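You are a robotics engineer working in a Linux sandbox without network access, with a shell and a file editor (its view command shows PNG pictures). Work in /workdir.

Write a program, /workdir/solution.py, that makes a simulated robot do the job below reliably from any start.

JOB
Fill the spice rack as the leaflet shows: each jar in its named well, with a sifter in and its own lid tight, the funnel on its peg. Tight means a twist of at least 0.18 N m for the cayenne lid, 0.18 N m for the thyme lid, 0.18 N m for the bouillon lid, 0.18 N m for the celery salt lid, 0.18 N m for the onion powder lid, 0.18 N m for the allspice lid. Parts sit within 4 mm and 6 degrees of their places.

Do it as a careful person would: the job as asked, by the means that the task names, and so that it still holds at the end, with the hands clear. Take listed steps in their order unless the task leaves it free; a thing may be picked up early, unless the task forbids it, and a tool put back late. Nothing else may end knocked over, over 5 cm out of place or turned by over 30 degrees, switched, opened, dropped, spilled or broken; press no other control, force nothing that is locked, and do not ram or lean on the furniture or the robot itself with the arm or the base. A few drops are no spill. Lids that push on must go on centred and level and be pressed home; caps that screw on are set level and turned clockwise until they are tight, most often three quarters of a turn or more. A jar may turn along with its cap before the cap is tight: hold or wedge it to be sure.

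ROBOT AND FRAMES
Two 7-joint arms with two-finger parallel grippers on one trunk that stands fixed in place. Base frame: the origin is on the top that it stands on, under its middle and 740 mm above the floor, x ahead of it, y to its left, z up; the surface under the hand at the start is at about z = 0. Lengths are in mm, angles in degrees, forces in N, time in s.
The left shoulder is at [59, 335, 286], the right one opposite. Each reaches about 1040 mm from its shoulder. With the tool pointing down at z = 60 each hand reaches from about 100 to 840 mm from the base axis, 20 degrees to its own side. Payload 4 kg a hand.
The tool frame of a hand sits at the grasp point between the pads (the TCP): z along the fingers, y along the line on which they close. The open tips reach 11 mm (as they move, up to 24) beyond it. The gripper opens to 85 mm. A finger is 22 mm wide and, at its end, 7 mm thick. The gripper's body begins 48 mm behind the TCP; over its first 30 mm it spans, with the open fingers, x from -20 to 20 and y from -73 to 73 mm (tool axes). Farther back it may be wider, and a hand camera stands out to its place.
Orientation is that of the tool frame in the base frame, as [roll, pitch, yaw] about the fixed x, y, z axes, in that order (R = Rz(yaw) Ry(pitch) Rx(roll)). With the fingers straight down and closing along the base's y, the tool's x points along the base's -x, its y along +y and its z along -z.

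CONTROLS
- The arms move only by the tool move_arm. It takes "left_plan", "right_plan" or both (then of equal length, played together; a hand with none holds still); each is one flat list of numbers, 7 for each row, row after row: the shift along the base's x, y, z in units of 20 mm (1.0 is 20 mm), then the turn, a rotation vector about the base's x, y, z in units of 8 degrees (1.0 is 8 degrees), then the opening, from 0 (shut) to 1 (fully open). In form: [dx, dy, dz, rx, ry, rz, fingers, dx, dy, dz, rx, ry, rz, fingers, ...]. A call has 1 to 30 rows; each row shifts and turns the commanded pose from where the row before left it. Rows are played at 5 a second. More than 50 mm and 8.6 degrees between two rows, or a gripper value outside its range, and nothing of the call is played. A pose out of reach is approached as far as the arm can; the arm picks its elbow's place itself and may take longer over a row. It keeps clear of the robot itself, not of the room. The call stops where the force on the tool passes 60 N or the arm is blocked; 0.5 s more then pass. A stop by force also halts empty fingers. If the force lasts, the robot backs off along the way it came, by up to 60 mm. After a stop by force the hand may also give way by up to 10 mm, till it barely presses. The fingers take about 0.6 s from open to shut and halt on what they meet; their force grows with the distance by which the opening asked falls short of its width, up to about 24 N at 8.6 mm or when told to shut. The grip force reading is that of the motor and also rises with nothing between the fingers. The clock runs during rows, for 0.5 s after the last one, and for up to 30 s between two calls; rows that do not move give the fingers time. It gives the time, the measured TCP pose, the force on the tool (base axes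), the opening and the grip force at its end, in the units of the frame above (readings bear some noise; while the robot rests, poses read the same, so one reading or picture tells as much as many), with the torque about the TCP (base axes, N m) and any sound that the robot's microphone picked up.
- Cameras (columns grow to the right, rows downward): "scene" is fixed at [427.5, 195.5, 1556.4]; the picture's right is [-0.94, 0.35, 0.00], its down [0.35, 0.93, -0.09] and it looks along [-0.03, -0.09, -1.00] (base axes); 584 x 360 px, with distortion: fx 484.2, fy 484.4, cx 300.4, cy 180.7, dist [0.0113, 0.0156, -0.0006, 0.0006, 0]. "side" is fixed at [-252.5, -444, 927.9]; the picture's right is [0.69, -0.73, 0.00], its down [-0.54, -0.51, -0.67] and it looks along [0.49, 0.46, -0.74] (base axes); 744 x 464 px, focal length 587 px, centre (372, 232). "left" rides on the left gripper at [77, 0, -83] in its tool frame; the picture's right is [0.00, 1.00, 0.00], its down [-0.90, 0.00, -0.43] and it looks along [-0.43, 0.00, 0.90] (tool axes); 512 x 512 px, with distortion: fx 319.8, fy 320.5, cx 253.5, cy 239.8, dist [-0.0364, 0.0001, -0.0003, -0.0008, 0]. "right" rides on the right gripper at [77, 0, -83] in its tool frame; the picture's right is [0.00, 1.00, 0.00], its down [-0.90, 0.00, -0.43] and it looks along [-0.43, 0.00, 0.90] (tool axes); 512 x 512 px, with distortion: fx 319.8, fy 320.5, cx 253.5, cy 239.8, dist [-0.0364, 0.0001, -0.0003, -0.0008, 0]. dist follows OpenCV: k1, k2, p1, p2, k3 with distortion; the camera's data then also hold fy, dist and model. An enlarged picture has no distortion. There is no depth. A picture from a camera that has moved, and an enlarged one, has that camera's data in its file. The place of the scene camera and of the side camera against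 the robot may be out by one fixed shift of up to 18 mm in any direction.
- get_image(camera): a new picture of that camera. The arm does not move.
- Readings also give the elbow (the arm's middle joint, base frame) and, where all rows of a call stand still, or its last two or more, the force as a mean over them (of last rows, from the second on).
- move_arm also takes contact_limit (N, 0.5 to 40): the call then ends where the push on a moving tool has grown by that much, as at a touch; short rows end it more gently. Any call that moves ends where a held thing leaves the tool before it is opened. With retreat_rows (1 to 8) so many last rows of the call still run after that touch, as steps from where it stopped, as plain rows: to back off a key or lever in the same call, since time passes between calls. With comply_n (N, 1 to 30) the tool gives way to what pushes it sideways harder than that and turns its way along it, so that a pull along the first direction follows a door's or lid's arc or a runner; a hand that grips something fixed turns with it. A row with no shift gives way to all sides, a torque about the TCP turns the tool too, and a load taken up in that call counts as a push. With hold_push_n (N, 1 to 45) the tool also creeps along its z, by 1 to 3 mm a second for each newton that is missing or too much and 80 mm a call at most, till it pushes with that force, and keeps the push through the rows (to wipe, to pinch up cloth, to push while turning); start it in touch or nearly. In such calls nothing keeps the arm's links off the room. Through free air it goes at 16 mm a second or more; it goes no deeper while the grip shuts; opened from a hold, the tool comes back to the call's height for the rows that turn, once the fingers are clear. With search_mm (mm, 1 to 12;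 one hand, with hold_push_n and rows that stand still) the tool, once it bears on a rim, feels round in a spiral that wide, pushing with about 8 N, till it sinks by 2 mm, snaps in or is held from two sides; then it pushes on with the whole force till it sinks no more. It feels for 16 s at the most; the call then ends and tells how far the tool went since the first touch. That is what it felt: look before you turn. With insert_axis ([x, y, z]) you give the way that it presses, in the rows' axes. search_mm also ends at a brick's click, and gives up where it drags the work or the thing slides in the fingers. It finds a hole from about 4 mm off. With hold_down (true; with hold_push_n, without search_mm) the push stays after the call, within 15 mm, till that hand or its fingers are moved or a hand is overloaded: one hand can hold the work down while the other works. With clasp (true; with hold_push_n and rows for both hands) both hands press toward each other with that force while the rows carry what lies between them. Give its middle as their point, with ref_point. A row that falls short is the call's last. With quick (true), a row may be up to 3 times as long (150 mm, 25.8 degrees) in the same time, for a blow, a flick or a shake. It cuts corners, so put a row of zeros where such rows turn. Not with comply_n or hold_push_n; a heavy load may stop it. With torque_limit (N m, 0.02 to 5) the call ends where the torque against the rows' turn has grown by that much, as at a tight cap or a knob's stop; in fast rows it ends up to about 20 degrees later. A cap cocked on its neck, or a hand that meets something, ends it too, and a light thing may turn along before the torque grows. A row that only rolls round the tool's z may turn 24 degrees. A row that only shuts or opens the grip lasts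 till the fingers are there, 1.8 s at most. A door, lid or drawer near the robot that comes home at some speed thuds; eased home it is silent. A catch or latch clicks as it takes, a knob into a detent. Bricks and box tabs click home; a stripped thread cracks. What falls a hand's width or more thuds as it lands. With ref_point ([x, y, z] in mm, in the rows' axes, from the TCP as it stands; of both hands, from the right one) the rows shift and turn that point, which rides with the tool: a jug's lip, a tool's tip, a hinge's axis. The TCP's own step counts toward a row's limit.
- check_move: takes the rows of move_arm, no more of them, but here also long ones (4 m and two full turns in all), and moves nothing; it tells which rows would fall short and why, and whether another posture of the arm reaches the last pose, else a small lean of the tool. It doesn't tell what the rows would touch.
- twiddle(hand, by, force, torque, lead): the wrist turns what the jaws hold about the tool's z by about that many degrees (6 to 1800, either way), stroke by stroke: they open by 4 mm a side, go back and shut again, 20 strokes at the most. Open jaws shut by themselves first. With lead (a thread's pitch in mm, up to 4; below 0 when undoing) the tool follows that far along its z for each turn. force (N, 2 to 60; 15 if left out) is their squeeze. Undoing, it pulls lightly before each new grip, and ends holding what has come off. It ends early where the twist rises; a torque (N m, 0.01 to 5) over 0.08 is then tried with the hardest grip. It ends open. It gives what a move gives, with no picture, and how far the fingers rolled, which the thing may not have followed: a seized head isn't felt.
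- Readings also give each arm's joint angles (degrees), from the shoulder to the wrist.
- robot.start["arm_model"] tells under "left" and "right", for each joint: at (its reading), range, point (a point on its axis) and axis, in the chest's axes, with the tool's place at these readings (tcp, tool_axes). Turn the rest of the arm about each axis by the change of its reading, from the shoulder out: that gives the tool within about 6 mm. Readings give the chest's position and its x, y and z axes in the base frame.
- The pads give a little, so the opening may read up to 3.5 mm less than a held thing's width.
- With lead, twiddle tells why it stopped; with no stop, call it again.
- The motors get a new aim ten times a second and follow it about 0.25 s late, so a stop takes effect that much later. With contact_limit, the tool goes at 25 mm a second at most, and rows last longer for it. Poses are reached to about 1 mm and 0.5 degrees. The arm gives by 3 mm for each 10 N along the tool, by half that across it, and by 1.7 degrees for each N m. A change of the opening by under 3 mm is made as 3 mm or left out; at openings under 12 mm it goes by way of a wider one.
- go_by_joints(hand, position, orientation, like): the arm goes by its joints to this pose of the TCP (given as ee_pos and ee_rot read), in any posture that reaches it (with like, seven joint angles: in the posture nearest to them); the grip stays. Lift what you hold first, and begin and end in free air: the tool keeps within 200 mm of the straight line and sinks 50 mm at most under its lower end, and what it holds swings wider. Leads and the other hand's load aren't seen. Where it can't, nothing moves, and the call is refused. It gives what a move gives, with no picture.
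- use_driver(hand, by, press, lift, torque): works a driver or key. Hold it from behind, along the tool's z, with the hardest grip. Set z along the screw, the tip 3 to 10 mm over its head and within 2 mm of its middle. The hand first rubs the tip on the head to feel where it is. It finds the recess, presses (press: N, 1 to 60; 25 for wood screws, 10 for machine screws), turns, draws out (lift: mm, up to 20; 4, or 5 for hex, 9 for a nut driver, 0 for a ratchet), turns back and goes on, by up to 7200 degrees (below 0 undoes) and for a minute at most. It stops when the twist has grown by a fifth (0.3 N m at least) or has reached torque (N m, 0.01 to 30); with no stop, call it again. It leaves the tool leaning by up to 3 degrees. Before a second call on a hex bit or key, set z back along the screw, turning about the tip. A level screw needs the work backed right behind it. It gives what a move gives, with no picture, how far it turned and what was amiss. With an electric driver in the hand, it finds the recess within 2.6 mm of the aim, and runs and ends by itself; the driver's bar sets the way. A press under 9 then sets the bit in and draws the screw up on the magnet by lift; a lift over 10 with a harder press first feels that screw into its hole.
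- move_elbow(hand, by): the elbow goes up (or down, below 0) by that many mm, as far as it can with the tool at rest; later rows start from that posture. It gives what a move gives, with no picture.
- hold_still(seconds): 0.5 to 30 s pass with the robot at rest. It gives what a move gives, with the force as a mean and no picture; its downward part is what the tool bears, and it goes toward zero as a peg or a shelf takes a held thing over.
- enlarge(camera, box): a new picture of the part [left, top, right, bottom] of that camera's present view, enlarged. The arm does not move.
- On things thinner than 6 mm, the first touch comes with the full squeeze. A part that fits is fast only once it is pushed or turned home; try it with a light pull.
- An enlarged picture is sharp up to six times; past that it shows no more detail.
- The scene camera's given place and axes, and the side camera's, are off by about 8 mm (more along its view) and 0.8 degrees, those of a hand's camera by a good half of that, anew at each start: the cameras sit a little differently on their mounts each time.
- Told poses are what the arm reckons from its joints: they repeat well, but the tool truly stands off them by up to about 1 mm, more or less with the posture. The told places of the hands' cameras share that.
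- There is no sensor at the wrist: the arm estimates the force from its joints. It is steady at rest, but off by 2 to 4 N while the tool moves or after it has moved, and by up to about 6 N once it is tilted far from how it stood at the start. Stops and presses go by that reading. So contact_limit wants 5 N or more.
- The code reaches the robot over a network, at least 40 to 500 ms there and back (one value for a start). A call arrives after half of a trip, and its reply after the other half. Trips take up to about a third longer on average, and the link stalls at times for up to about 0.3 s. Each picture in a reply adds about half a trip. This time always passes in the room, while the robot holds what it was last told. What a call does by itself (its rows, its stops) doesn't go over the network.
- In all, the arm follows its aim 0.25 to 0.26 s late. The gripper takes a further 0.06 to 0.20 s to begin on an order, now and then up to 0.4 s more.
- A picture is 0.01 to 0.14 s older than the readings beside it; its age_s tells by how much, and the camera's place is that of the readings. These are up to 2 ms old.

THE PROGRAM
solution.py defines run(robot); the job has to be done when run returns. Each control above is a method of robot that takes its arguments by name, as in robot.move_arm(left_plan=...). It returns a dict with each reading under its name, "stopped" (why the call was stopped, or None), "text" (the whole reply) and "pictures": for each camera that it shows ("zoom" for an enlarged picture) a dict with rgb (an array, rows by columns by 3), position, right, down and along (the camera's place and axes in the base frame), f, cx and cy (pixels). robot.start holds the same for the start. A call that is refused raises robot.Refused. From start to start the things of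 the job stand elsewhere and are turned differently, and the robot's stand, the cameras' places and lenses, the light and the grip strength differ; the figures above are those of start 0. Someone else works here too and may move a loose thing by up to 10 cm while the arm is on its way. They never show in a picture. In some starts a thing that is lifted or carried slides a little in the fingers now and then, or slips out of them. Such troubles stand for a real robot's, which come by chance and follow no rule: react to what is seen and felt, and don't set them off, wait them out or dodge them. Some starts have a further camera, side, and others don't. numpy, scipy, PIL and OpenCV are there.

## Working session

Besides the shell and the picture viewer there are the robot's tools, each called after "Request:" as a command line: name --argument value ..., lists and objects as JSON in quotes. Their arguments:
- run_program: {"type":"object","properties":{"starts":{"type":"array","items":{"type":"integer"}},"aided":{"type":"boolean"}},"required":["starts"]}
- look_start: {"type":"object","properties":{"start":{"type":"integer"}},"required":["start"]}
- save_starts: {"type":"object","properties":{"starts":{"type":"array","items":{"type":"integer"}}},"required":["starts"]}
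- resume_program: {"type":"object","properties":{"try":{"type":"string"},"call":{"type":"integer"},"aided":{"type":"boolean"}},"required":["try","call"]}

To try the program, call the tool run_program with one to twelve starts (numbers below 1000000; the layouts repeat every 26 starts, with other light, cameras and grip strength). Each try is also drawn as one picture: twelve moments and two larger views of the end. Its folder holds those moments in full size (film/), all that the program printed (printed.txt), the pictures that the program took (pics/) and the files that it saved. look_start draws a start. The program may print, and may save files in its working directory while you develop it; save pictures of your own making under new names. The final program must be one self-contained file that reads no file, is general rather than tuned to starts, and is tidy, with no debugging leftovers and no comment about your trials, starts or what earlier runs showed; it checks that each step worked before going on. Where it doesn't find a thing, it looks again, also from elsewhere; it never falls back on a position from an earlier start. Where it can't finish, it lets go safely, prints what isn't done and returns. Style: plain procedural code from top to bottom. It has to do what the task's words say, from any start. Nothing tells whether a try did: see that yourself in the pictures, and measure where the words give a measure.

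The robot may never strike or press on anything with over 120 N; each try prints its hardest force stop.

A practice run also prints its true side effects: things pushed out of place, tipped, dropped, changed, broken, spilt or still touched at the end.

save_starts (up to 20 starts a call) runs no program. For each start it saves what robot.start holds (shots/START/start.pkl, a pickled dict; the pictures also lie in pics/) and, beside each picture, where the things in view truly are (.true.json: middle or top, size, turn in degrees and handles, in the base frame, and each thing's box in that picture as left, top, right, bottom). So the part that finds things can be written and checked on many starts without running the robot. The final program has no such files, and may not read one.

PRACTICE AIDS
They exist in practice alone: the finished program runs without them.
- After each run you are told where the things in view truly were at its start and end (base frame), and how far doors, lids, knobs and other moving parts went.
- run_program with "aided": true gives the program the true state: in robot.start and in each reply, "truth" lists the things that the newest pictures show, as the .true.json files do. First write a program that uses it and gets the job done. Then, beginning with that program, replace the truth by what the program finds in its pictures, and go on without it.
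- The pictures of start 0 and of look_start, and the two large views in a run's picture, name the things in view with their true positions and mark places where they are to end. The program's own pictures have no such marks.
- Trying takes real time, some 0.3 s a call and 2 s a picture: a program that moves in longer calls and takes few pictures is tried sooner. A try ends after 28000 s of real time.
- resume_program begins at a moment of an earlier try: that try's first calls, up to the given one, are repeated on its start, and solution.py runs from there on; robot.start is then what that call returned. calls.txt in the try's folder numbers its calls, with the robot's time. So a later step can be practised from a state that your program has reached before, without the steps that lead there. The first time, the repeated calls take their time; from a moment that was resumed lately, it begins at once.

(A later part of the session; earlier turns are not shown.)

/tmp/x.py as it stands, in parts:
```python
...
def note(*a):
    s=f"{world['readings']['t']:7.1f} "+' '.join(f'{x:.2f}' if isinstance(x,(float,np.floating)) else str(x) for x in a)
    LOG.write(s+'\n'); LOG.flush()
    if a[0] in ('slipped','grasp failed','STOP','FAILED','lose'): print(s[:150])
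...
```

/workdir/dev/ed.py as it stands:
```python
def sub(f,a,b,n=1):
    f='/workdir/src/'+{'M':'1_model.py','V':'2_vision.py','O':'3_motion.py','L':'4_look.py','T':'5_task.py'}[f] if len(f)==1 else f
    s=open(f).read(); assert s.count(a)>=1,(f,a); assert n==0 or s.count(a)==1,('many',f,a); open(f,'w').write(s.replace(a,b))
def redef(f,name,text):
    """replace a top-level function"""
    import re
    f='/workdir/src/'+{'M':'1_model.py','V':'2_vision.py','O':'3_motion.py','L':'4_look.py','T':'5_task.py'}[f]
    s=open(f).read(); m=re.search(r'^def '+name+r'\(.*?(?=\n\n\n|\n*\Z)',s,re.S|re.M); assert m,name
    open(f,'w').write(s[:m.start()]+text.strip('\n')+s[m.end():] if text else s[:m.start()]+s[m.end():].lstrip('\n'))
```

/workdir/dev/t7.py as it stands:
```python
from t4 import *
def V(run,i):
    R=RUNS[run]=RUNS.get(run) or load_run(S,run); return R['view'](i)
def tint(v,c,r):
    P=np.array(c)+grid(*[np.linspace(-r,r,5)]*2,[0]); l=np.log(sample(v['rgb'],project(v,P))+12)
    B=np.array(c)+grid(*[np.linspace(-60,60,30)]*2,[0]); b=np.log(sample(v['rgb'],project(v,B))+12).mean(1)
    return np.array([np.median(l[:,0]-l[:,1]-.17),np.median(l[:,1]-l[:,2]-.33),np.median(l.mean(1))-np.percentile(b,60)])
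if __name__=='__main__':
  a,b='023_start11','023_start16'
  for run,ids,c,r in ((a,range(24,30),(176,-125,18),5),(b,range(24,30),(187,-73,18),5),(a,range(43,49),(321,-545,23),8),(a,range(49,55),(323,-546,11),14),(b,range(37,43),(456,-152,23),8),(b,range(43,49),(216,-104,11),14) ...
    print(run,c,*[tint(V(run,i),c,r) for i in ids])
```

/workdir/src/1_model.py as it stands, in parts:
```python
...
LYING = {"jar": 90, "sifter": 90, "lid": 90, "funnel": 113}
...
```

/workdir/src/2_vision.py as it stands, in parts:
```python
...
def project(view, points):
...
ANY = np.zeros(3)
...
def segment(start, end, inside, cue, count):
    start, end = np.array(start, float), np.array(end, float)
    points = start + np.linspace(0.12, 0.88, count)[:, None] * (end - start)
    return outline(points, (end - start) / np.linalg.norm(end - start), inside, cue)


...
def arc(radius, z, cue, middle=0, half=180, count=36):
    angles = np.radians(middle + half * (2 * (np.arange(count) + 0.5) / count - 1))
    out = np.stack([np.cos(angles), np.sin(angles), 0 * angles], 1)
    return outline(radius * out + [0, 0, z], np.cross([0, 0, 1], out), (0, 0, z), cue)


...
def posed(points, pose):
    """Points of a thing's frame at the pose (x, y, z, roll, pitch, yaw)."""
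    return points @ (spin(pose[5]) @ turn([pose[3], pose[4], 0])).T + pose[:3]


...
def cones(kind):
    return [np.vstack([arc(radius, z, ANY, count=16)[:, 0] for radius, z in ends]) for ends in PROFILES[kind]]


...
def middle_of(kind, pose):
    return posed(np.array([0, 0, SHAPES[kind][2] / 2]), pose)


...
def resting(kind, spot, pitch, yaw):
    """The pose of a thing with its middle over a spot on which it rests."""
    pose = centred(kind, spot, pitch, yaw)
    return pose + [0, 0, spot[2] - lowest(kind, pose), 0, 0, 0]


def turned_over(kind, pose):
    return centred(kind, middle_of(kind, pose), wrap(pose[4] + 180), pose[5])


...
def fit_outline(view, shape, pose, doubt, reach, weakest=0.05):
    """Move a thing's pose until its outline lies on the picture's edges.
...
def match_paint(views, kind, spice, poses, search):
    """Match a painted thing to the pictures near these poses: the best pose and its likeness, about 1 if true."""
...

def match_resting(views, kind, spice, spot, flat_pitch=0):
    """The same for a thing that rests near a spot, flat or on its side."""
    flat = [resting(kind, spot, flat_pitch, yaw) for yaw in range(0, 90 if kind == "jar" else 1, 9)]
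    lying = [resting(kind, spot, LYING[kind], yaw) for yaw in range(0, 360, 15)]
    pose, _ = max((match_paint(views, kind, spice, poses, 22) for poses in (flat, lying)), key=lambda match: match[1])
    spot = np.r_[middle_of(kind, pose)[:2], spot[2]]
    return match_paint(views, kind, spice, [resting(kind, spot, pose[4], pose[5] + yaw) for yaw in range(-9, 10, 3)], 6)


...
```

```bash
cd /workdir/dev; cat > e5.py <<'E'
from ed import *
redef('V','match_resting','''
def silhouette(view, kind, pose):
    """The outline of a round thing against what lies behind it."""
    parts, pieces = cones(kind), []
    hulls = [project(view, posed(points, pose)).astype(np.float32) for points in parts]
    for points, pixels in zip(parts, hulls):
        corners = points[cv2.convexHull(pixels, returnPoints=False)[:, 0]]
        pieces += [segment(start, end, points.mean(0), ANY, int(np.linalg.norm(end - start) / 6) + 1)
                   for start, end in zip(corners, np.roll(corners, 1, 0))]
    shape = np.vstack(pieces)
    depths = [max(cv2.pointPolygonTest(cv2.convexHull(pixels), point.tolist(), True) for pixels in hulls)
              for point in project(view, posed(shape[:, 0], pose))]
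    return shape[np.array(depths) < 0.3]


def match_resting(views, kind, spice, spot):
    """The best pose of a thing that rests near a spot, flat or on its side, and how sure that is."""
    ways = [(0, range(0, 90 if kind == "jar" else 1, 9)), (LYING[kind], range(0, 360, 15))] + [(180, [0])] * (kind == "sifter")
    matches = []
    for pitch, yaws in ways:
        pose, _ = match_paint(views, kind, spice, [resting(kind, spot, pitch, yaw) for yaw in yaws], 22)
        nearer = np.r_[middle_of(kind, pose)[:2], spot[2]]
        pose, score = match_paint(views, kind, spice, [resting(kind, nearer, pitch, pose[5] + yaw) for yaw in range(-9, 10, 3)], 6)
        if kind != "jar":
            fits = [fit_outline(view, silhouette(view, kind, pose), pose, (2, 2, 1, 0, 4, 4), 2.5, 0.08)[1] for view in views]
            note("     ", pitch, score, np.array(fits))
            score = (score + np.mean(fits)) / 2
        matches.append((turned_over(kind, pose) if pitch == 180 else pose, score))
    return max(matches, key=lambda match: match[1])
''')
sub('V','arc(radius, z, ANY, count=16)[:, 0] for radius, z in ends','arc(radius, z, ANY, count=20)[:, 0] for radius, z in ends')
E
python3 e5.py; sed -i "s/; ff('022_start28',range(24,27).*$//" t10.py; python3 t10.py | awk '/^            /{if($0~/^ +(0|90|113|180) /){s=s" |"$0; gsub(/  +/," ",s); next}} {print $0 (s?"\n          "s:""); s=""}' | cut -c1-200
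```

```text
      candidate sifter [ 173.32 -128.43    0.  ] [ 173.32 -124.43   18.27] [ 90. 300.] 3 0.84
           | 0 0.66 [0. 0.29 0. ] | 90 0.92 [1. 0.5 0.75] | 180 0.65 [0. 0.33 0. ]
      candidate sifter [ 486.96 -182.26   62.  ] [ 510.96 -184.26   69.5 ] [0. 0.] 2 0.47
           | 0 0.82 [0.24 0. ] | 90 0.77 [0.11 0. ] | 180 0.81 [0.27 0. ]
      candidate sifter [-80.86 -65.57   0.  ] [-82.86 -49.57   7.5 ] [ 0. -6.] 2 0.46
           | 0 0.91 [0. 0.] | 90 0.90 [0. 0.] | 180 0.91 [0. 0.]
      candidate sifter [ -77.78 -149.61    0.  ] [ -71.78 -145.61   18.27] [90.  3.] 2 0.46
           | 0 0.87 [0. 0.] | 90 0.87 [0.1 0. ] | 180 0.87 [0. 0.]
      candidate sifter [ -86.52 -379.16    0.  ] [ -70.52 -363.16   18.27] [ 90. 219.] 2 0.46
           | 0 0.91 [0. 0.] | 90 0.91 [0. 0.] | 180 0.91 [0. 0.]
023_start11 range(24, 27) sifter -> [(array([ 173.32, -124.43,   18.27]), array([ 90., 300.]))] 1.2s
      candidate sifter [188.27 -73.44   0.  ] [184.27 -75.44  18.27] [ 90. 300.] 3 0.70
           | 0 0.57 [0. 0.29 0. ] | 90 0.87 [0.59 0.53 0.5 ] | 180 0.57 [0. 0.25 0. ]
      candidate sifter [-74.39 -50.11   0.  ] [-82.39 -62.11   7.5 ] [0. 0.] 2 0.45
           | 0 0.90 [0. 0.] | 90 0.90 [0. 0.] | 180 0.90 [0. 0.]
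      candidate sifter [ -74.7  -335.34    0.  ] [ -70.7  -331.34   18.27] [ 90. 222.] 2 0.46
           | 0 0.92 [0. 0.] | 90 0.92 [0. 0.] | 180 0.92 [0. 0.]
      candidate sifter [ -71.55 -228.65    0.  ] [ -69.55 -252.65   18.27] [ 90. 231.] 2 0.47
           | 0 0.89 [0. 0.] | 90 0.89 [0. 0.11] | 180 0.88 [0. 0.]
      candidate sifter [ -72.28 -120.95    0.  ] [ -72.28 -128.95   18.27] [90.  6.] 2 0.45
           | 0 0.88 [0. 0.] | 90 0.89 [0. 0.] | 180 0.88 [0. 0.]
      candidate sifter [ -73.02 -186.92    0.  ] [ -71.02 -210.92   18.27] [90. 15.] 2 0.49
           | 0 0.89 [0. 0.] | 90 0.88 [0. 0.21] | 180 0.89 [0. 0.]
023_start16 range(24, 27) sifter -> [] 1.3s
      candidate lid [ 320.9 -545.5    0. ] [ 320.9  -543.5    22.03] [90. 60.] 3 0.99
           | 0 0.90 [0.4 0.33 0.38] | 90 1.04 [0.98 1. 0.83]
023_start11 range(43, 46) lid -> [(array([ 320.9 , -543.5 ,   22.03]), array([90., 60.]))] 0.4s
      candidate lid [ 457.1  -152.16    0.  ] [ 457.1  -152.16   22.03] [90. 90.] 3 0.99
           | 0 0.86 [0.27 0.33 0.25] | 90 1.00 [1. 0.98 0.96]
      candidate lid [414.1   78.27  62.  ] [408.1   50.27  84.03] [90. -9.] 2 0.34
           | 0 0.29 [0. 0.17] | 90 0.30 [0.44 0.33]
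023_start16 range(37, 40) lid -> [(array([ 457.1 , -152.16,   22.03]), array([90., 90.]))] 0.5s
      candidate lid [ 225.77 -103.94    0.  ] [ 217.77 -105.94   10.5 ] [ 0. -9.] 3 0.88
           | 0 0.94 [0.96 0.71 0.81] | 90 0.84 [0.29 0.46 0.42]
023_start16 range(43, 46) lid -> [(array([ 217.77, -105.94,   10.5 ]), array([ 0., -9.]))] 0.4s
      candidate jar [ 512.18 -481.19    0.  ] [ 510.18 -495.19   22.  ] [ 90. 255.] 3 1.02
      candidate jar [ 608.21 -192.1     0.  ] [ 580.21 -206.1    41.  ] [ 0. 72.] 2 0.36
023_start11 range(76, 79) jar -> [(array([ 510.18, -495.19,   22.  ]), array([ 90., 255.]))] 0.7s
      candidate jar [107.87  73.51   0.  ] [117.87  83.51  22.  ] [90. 42.] 2 0.96
023_start10 range(55, 58) jar -> [(array([117.87,  83.51,  22.  ]), array([90., 42.]))] 0.4s
      candidate jar [103.38  76.94   0.  ] [119.38  84.94  22.  ] [90. 39.] 4 0.95
      candidate jar [625.47   5.6    0.  ] [621.47   1.6   22.  ] [ 90. 336.] 2 0.53
023_start10 range(55, 60) jar -> [(array([119.38,  84.94,  22.  ]), array([90., 39.]))] 1.0s
      candidate funnel [156.23  26.68   0.  ] [152.23  14.68  14.86] [113. 258.] 3 0.76
           | 0 0.69 [0.33 0.1 0.17] | 113 0.79 [0.68 0.78 0.71]
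      candidate funnel [-82.35  94.87   0.  ] [-98.35 114.87  14.86] [113. 153.] 2 0.47
           | 0 0.93 [0. 0.] | 113 0.95 [0. 0.]
      candidate funnel [-76.87 -65.24   0.  ] [-88.87 -93.24  25.  ] [ 0. -9.] 2 0.48
           | 0 0.89 [0.13 0. ] | 113 0.91 [0. 0.]
      candidate funnel [ -68.94 -349.58    0.  ] [ -86.94 -321.58   14.86] [113. 219.] 2 0.47
           | 0 0.88 [0. 0.] | 113 0.93 [0. 0.]
      candidate funnel [472.5  -10.87  62.  ] [472.5    1.13  76.86] [113. 126.] 2 0.57
           | 0 0.68 [0.21 0.22] | 113 0.76 [0.32 0.45]
      candidate funnel [ -72.64 -305.73    0.  ] [ -92.64 -279.73   14.86] [113. 219.] 2 0.47
           | 0 0.90 [0. 0.] | 113 0.94 [0. 0.]
023_start11 range(82, 85) funnel -> [(array([152.23,  14.68,  14.86]), array([113., 258.]))] 1.4s
      candidate funnel [ 326.45 -208.89    0.  ] [ 318.45 -196.89   14.86] [113. 117.] 3 0.63
           | 0 0.77 [0.17 0.23 0.1 ] | 113 0.89 [0.47 0.33 0.33]
      candidate funnel [  22.8  -121.06    0.  ] [  20.8  -105.06   14.86] [113.  84.] 2 0.44
           | 0 0.87 [0. 0.] | 113 0.87 [0. 0.]
      candidate funnel [ -62.8  -226.81    0.  ] [ -90.8  -234.81   14.86] [113. 177.] 2 0.61
           | 0 0.90 [0. 0.] | 113 0.93 [0.33 0.25]
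      candidate funnel [ 154.73 -122.55    0.  ] [ 138.73 -108.55   25.  ] [ 0. -6.] 3 0.44
           | 0 0.87 [0. 0. 0.] | 113 0.87 [0. 0. 0.]
      candidate funnel [ 159.12 -421.42    0.  ] [ 151.12 -441.42   14.86] [113. 222.] 2 0.42
           | 0 0.83 [0. 0.] | 113 0.84 [0. 0.]
      candidate funnel [ 101.02 -153.96    0.  ] [  93.02 -159.96   14.86] [113. 204.] 3 0.43
           | 0 0.86 [0. 0. 0.] | 113 0.86 [0. 0. 0.]
023_start16 range(69, 72) funnel -> [] 1.5s
      candidate funnel [ 11.05 -70.83   0.  ] [ 31.05 -68.83  14.86] [113.  33.] 2 0.50
           | 0 0.58 [0.54 0.23] | 113 0.64 [0.48 0.24]
023_start27 range(50, 53) funnel -> [] 0.3s
      candidate sifter [162.08  79.04   0.  ] [158.08  79.04   7.5 ] [ 0. -9.] 3 0.65
           | 0 0.90 [0.38 0.33 0.46] | 90 0.89 [0.28 0.27 0.25] | 180 0.92 [0.71 0.29 0.12]
      candidate sifter [438.28  80.76  94.31] [454.28  82.76 101.81] [0. 0.] 2 0.48
           | 0 0.86 [0. 0.] | 90 0.86 [0.15 0. ] | 180 0.87 [0.18 0. ]
      candidate sifter [89.01 54.95  0.  ] [89.01 56.95  7.5 ] [ 0. -6.] 3 0.41
           | 0 0.82 [0. 0. 0.] | 90 0.81 [0. 0. 0.] | 180 0.82 [0. 0. 0.]
      candidate sifter [-78.41 334.98   0.  ] [-76.41 322.98  18.27] [ 90. 105.] 2 0.50
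           | 0 0.91 [0. 0.] | 90 0.92 [0. 0.14] | 180 0.91 [0. 0.]
      candidate sifter [-94.48  49.64   0.  ] [-82.48  63.64   7.5 ] [0. 0.] 2 0.45
           | 0 0.89 [0. 0.] | 90 0.89 [0. 0.] | 180 0.89 [0. 0.]
      candidate sifter [351.29  22.52 125.93] [379.29  22.52 133.43] [ 0. -9.] 2 0.35
           | 0 0.54 [0. 0.] | 90 0.64 [0. 0.] | 180 0.54 [0.32 0. ]
      candidate sifter [-84.05 421.15   0.  ] [-76.05 413.15  18.27] [ 90. 111.] 2 0.46
           | 0 0.92 [0. 0.] | 90 0.92 [0. 0.] | 180 0.92 [0. 0.]
      candidate sifter [-81.57 173.22   0.  ] [-79.57 177.22   7.5 ] [0. 3.] 2 0.45
           | 0 0.91 [0. 0.] | 90 0.91 [0. 0.] | 180 0.91 [0. 0.]
      candidate sifter [446.6   10.37  30.  ] [458.6   18.37  37.5 ] [ 0. -9.] 2 0.56
           | 0 0.65 [0.64 0. ] | 90 0.65 [0.5 0. ] | 180 0.63 [0.39 0.57]
020_start0 range(59, 62) sifter -> [] 2.1s
      candidate sifter [434.34  81.43  94.31] [432.34  83.43 101.81] [ 0. -9.] 3 0.68
           | 0 0.69 [0.42 0.83 0.75] | 90 0.70 [0.62 0.39 0.32] | 180 0.73 [0.5 0.5 0.92]
      candidate sifter [101.51  56.88   0.  ] [105.51  54.88   7.5 ] [ 0. -6.] 2 0.41
           | 0 0.82 [0. 0.] | 90 0.82 [0. 0.] | 180 0.82 [0. 0.]
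      candidate sifter [169.97  77.7    0.  ] [159.97  77.7    7.5 ] [ 0. -9.] 3 0.74
           | 0 0.91 [0.56 0.59 0.58] | 90 0.91 [0.46 0.39 0.5 ] | 180 0.91 [0.52 0.24 0.58]
      candidate sifter [423.61  18.34  94.26] [431.61  12.34 101.76] [ 0. -6.] 3 0.42
           | 0 0.46 [0.43 0.27 0.42] | 90 0.46 [0.43 0.21 0.35] | 180 0.48 [0.4 0.21 0.41]
      candidate sifter [116.19 119.31   0.  ] [116.19 113.31   7.5 ] [0. 3.] 2 0.40
           | 0 0.80 [0. 0.] | 90 0.80 [0. 0.] | 180 0.80 [0. 0.]
      candidate sifter [595.03 -47.33   0.  ] [599.03 -47.33  18.27] [90. 75.] 2 0.57
           | 0 0.70 [0.5 0. ] | 90 0.86 [0.37 0.21] | 180 0.70 [0.41 0. ]
020_start0 range(90, 93) sifter -> [(array([159.97,  77.7 ,   7.5 ]), array([ 0., -9.]))] 1.8s
      candidate sifter [434.34  81.43  94.31] [434.34  81.43 101.81] [ 0. -9.] 5 0.77
           | 0 0.71 [0.46 0.83 0.75 0.75 0.75] | 90 0.66 [0.66 0.19 0.48 0.19 0.34] | 180 0.75 [0.71 0.75 0.92 0.96 0.62]
      candidate sifter [101.51  56.88   0.  ] [105.51  54.88   7.5 ] [ 0. -6.] 2 0.41
           | 0 0.82 [0. 0.] | 90 0.82 [0. 0.] | 180 0.82 [0. 0.]
      candidate sifter [169.97  77.7    0.  ] [159.97  77.7    7.5 ] [ 0. -9.] 4 0.75
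           | 0 0.91 [0.56 0.59 0.58 0.63] | 90 0.91 [0.48 0.36 0.5 0.39] | 180 0.91 [0.54 0.32 0.54 0.52]
      candidate sifter [419.    15.07  94.26] [423.     9.07 101.76] [ 0. -9.] 5 0.44
           | 0 0.46 [0.54 0.19 0.42 0.58 0.12] | 90 0.50 [0.31 0. 0.17 0.52 0.17] | 180 0.48 [0.44 0.33 0.39 0.5 0.29]
      candidate sifter [ 638.67 -172.42    0.  ] [ 646.67 -168.42   18.27] [ 90. 147.] 2 0.49
           | 0 0.87 [0. 0.18] | 90 0.87 [0. 0.22] | 180 0.87 [0. 0.22]
020_start0 range(90, 95) sifter -> [(array([434.34,  81.43, 101.81]), array([ 0., -9.]))] 2.2s
      candidate lid [ 357.74 -226.05    0.  ] [ 359.74 -218.05   10.5 ] [0. 0.] 3 0.94
           | 0 1.01 [0.81 0.89 0.94] | 90 0.97 [0.46 0.66 0.56]
022_start0 range(65, 68) lid -> [(array([ 359.74, -218.05,   10.5 ]), array([0., 0.]))] 0.4s
      candidate sifter [ 33.16 193.33   0.  ] [ 17.16 195.33   7.5 ] [ 0. -3.] 2 0.72
           | 0 0.92 [0.5 0.32] | 90 0.89 [0.54 0.43] | 180 0.94 [0.5 0.52]
      candidate sifter [177.24 186.88   0.  ] [173.24 186.88  18.27] [90. -6.] 3 0.62
           | 0 0.89 [0.52 0. 0.48] | 90 0.90 [0.46 0. 0.57] | 180 0.90 [0.54 0. 0.5 ]
022_start28 range(63, 66) sifter -> [(array([ 17.16, 195.33,   7.5 ]), array([ 0., -3.]))] 0.8s
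      candidate sifter [ 33.16 193.33   0.  ] [ 17.16 195.33   7.5 ] [ 0. -3.] 2 0.72
           | 0 0.92 [0.5 0.32] | 90 0.89 [0.54 0.43] | 180 0.94 [0.5 0.52]
      candidate sifter [177.24 186.88   0.  ] [169.24 186.88   7.5 ] [ 0. -6.] 4 0.75
           | 0 0.90 [0.63 0.92 0.48 0.42] | 90 0.91 [0.48 0. 0.55 0.29] | 180 0.90 [0.58 0. 0.57 0. ]
      candidate sifter [589.99 149.09   0.  ] [587.99 149.09  18.27] [ 90. 147.] 2 0.59
           | 0 0.90 [0.35 0.18] | 90 0.92 [0.39 0.14] | 180 0.88 [0. 0.]
      candidate sifter [599.41  76.7    0.  ] [607.41  60.7   18.27] [ 90. 255.] 2 0.42
           | 0 0.62 [0.22 0. ] | 90 0.64 [0.4 0. ] | 180 0.63 [0.21 0. ]
022_start28 range(63, 68) sifter -> [(array([169.24, 186.88,   7.5 ]), array([ 0., -6.]))] 1.3s
```

```bash
cd /workdir; ls; wc -l src/*.py; ls dev; ls runs 2>/dev/null | tail -20
```

```text
dev
pics
runs
shots
solution.py
src
src_bak1
src_bak2
src_bak3
start0
v
  140 src/1_model.py
  566 src/2_vision.py
  304 src/3_motion.py
  271 src/4_look.py
  424 src/5_task.py
 1705 total
ba.py
build.py
cam.py
col.py
droptest.py
e1.py
e2.py
e3.py
e4.py
e5.py
ed.py
eval_rack.py
eval_runs.py
eval_shots.py
exp1.py
exp2.py
exp3.py
exp4.py
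exp5.py
exp6.py
exp7.py
exp_common.py
explore1.py
fliptest.py
lib.py
m1.py
m2.py
m25.npy
m3.py
meas.py
mk.sh
mock.py
mocktask.py
mont.py
nb.py
pv.py
rec.py
runs.py
t1.py
t10.py
t2.py
t3.py
t4.py
t5.py
t6.py
t7.py
t8.py
t9.py
truth.py
021_start14
021_start15
021_start16
021_start3
021_start5
021_start7
021_start8
021_start9
022_start0
022_start12
022_start26
022_start27
022_start28
022_start29
022_start30
022_start31
023_start10
023_start11
023_start16
023_start27
```

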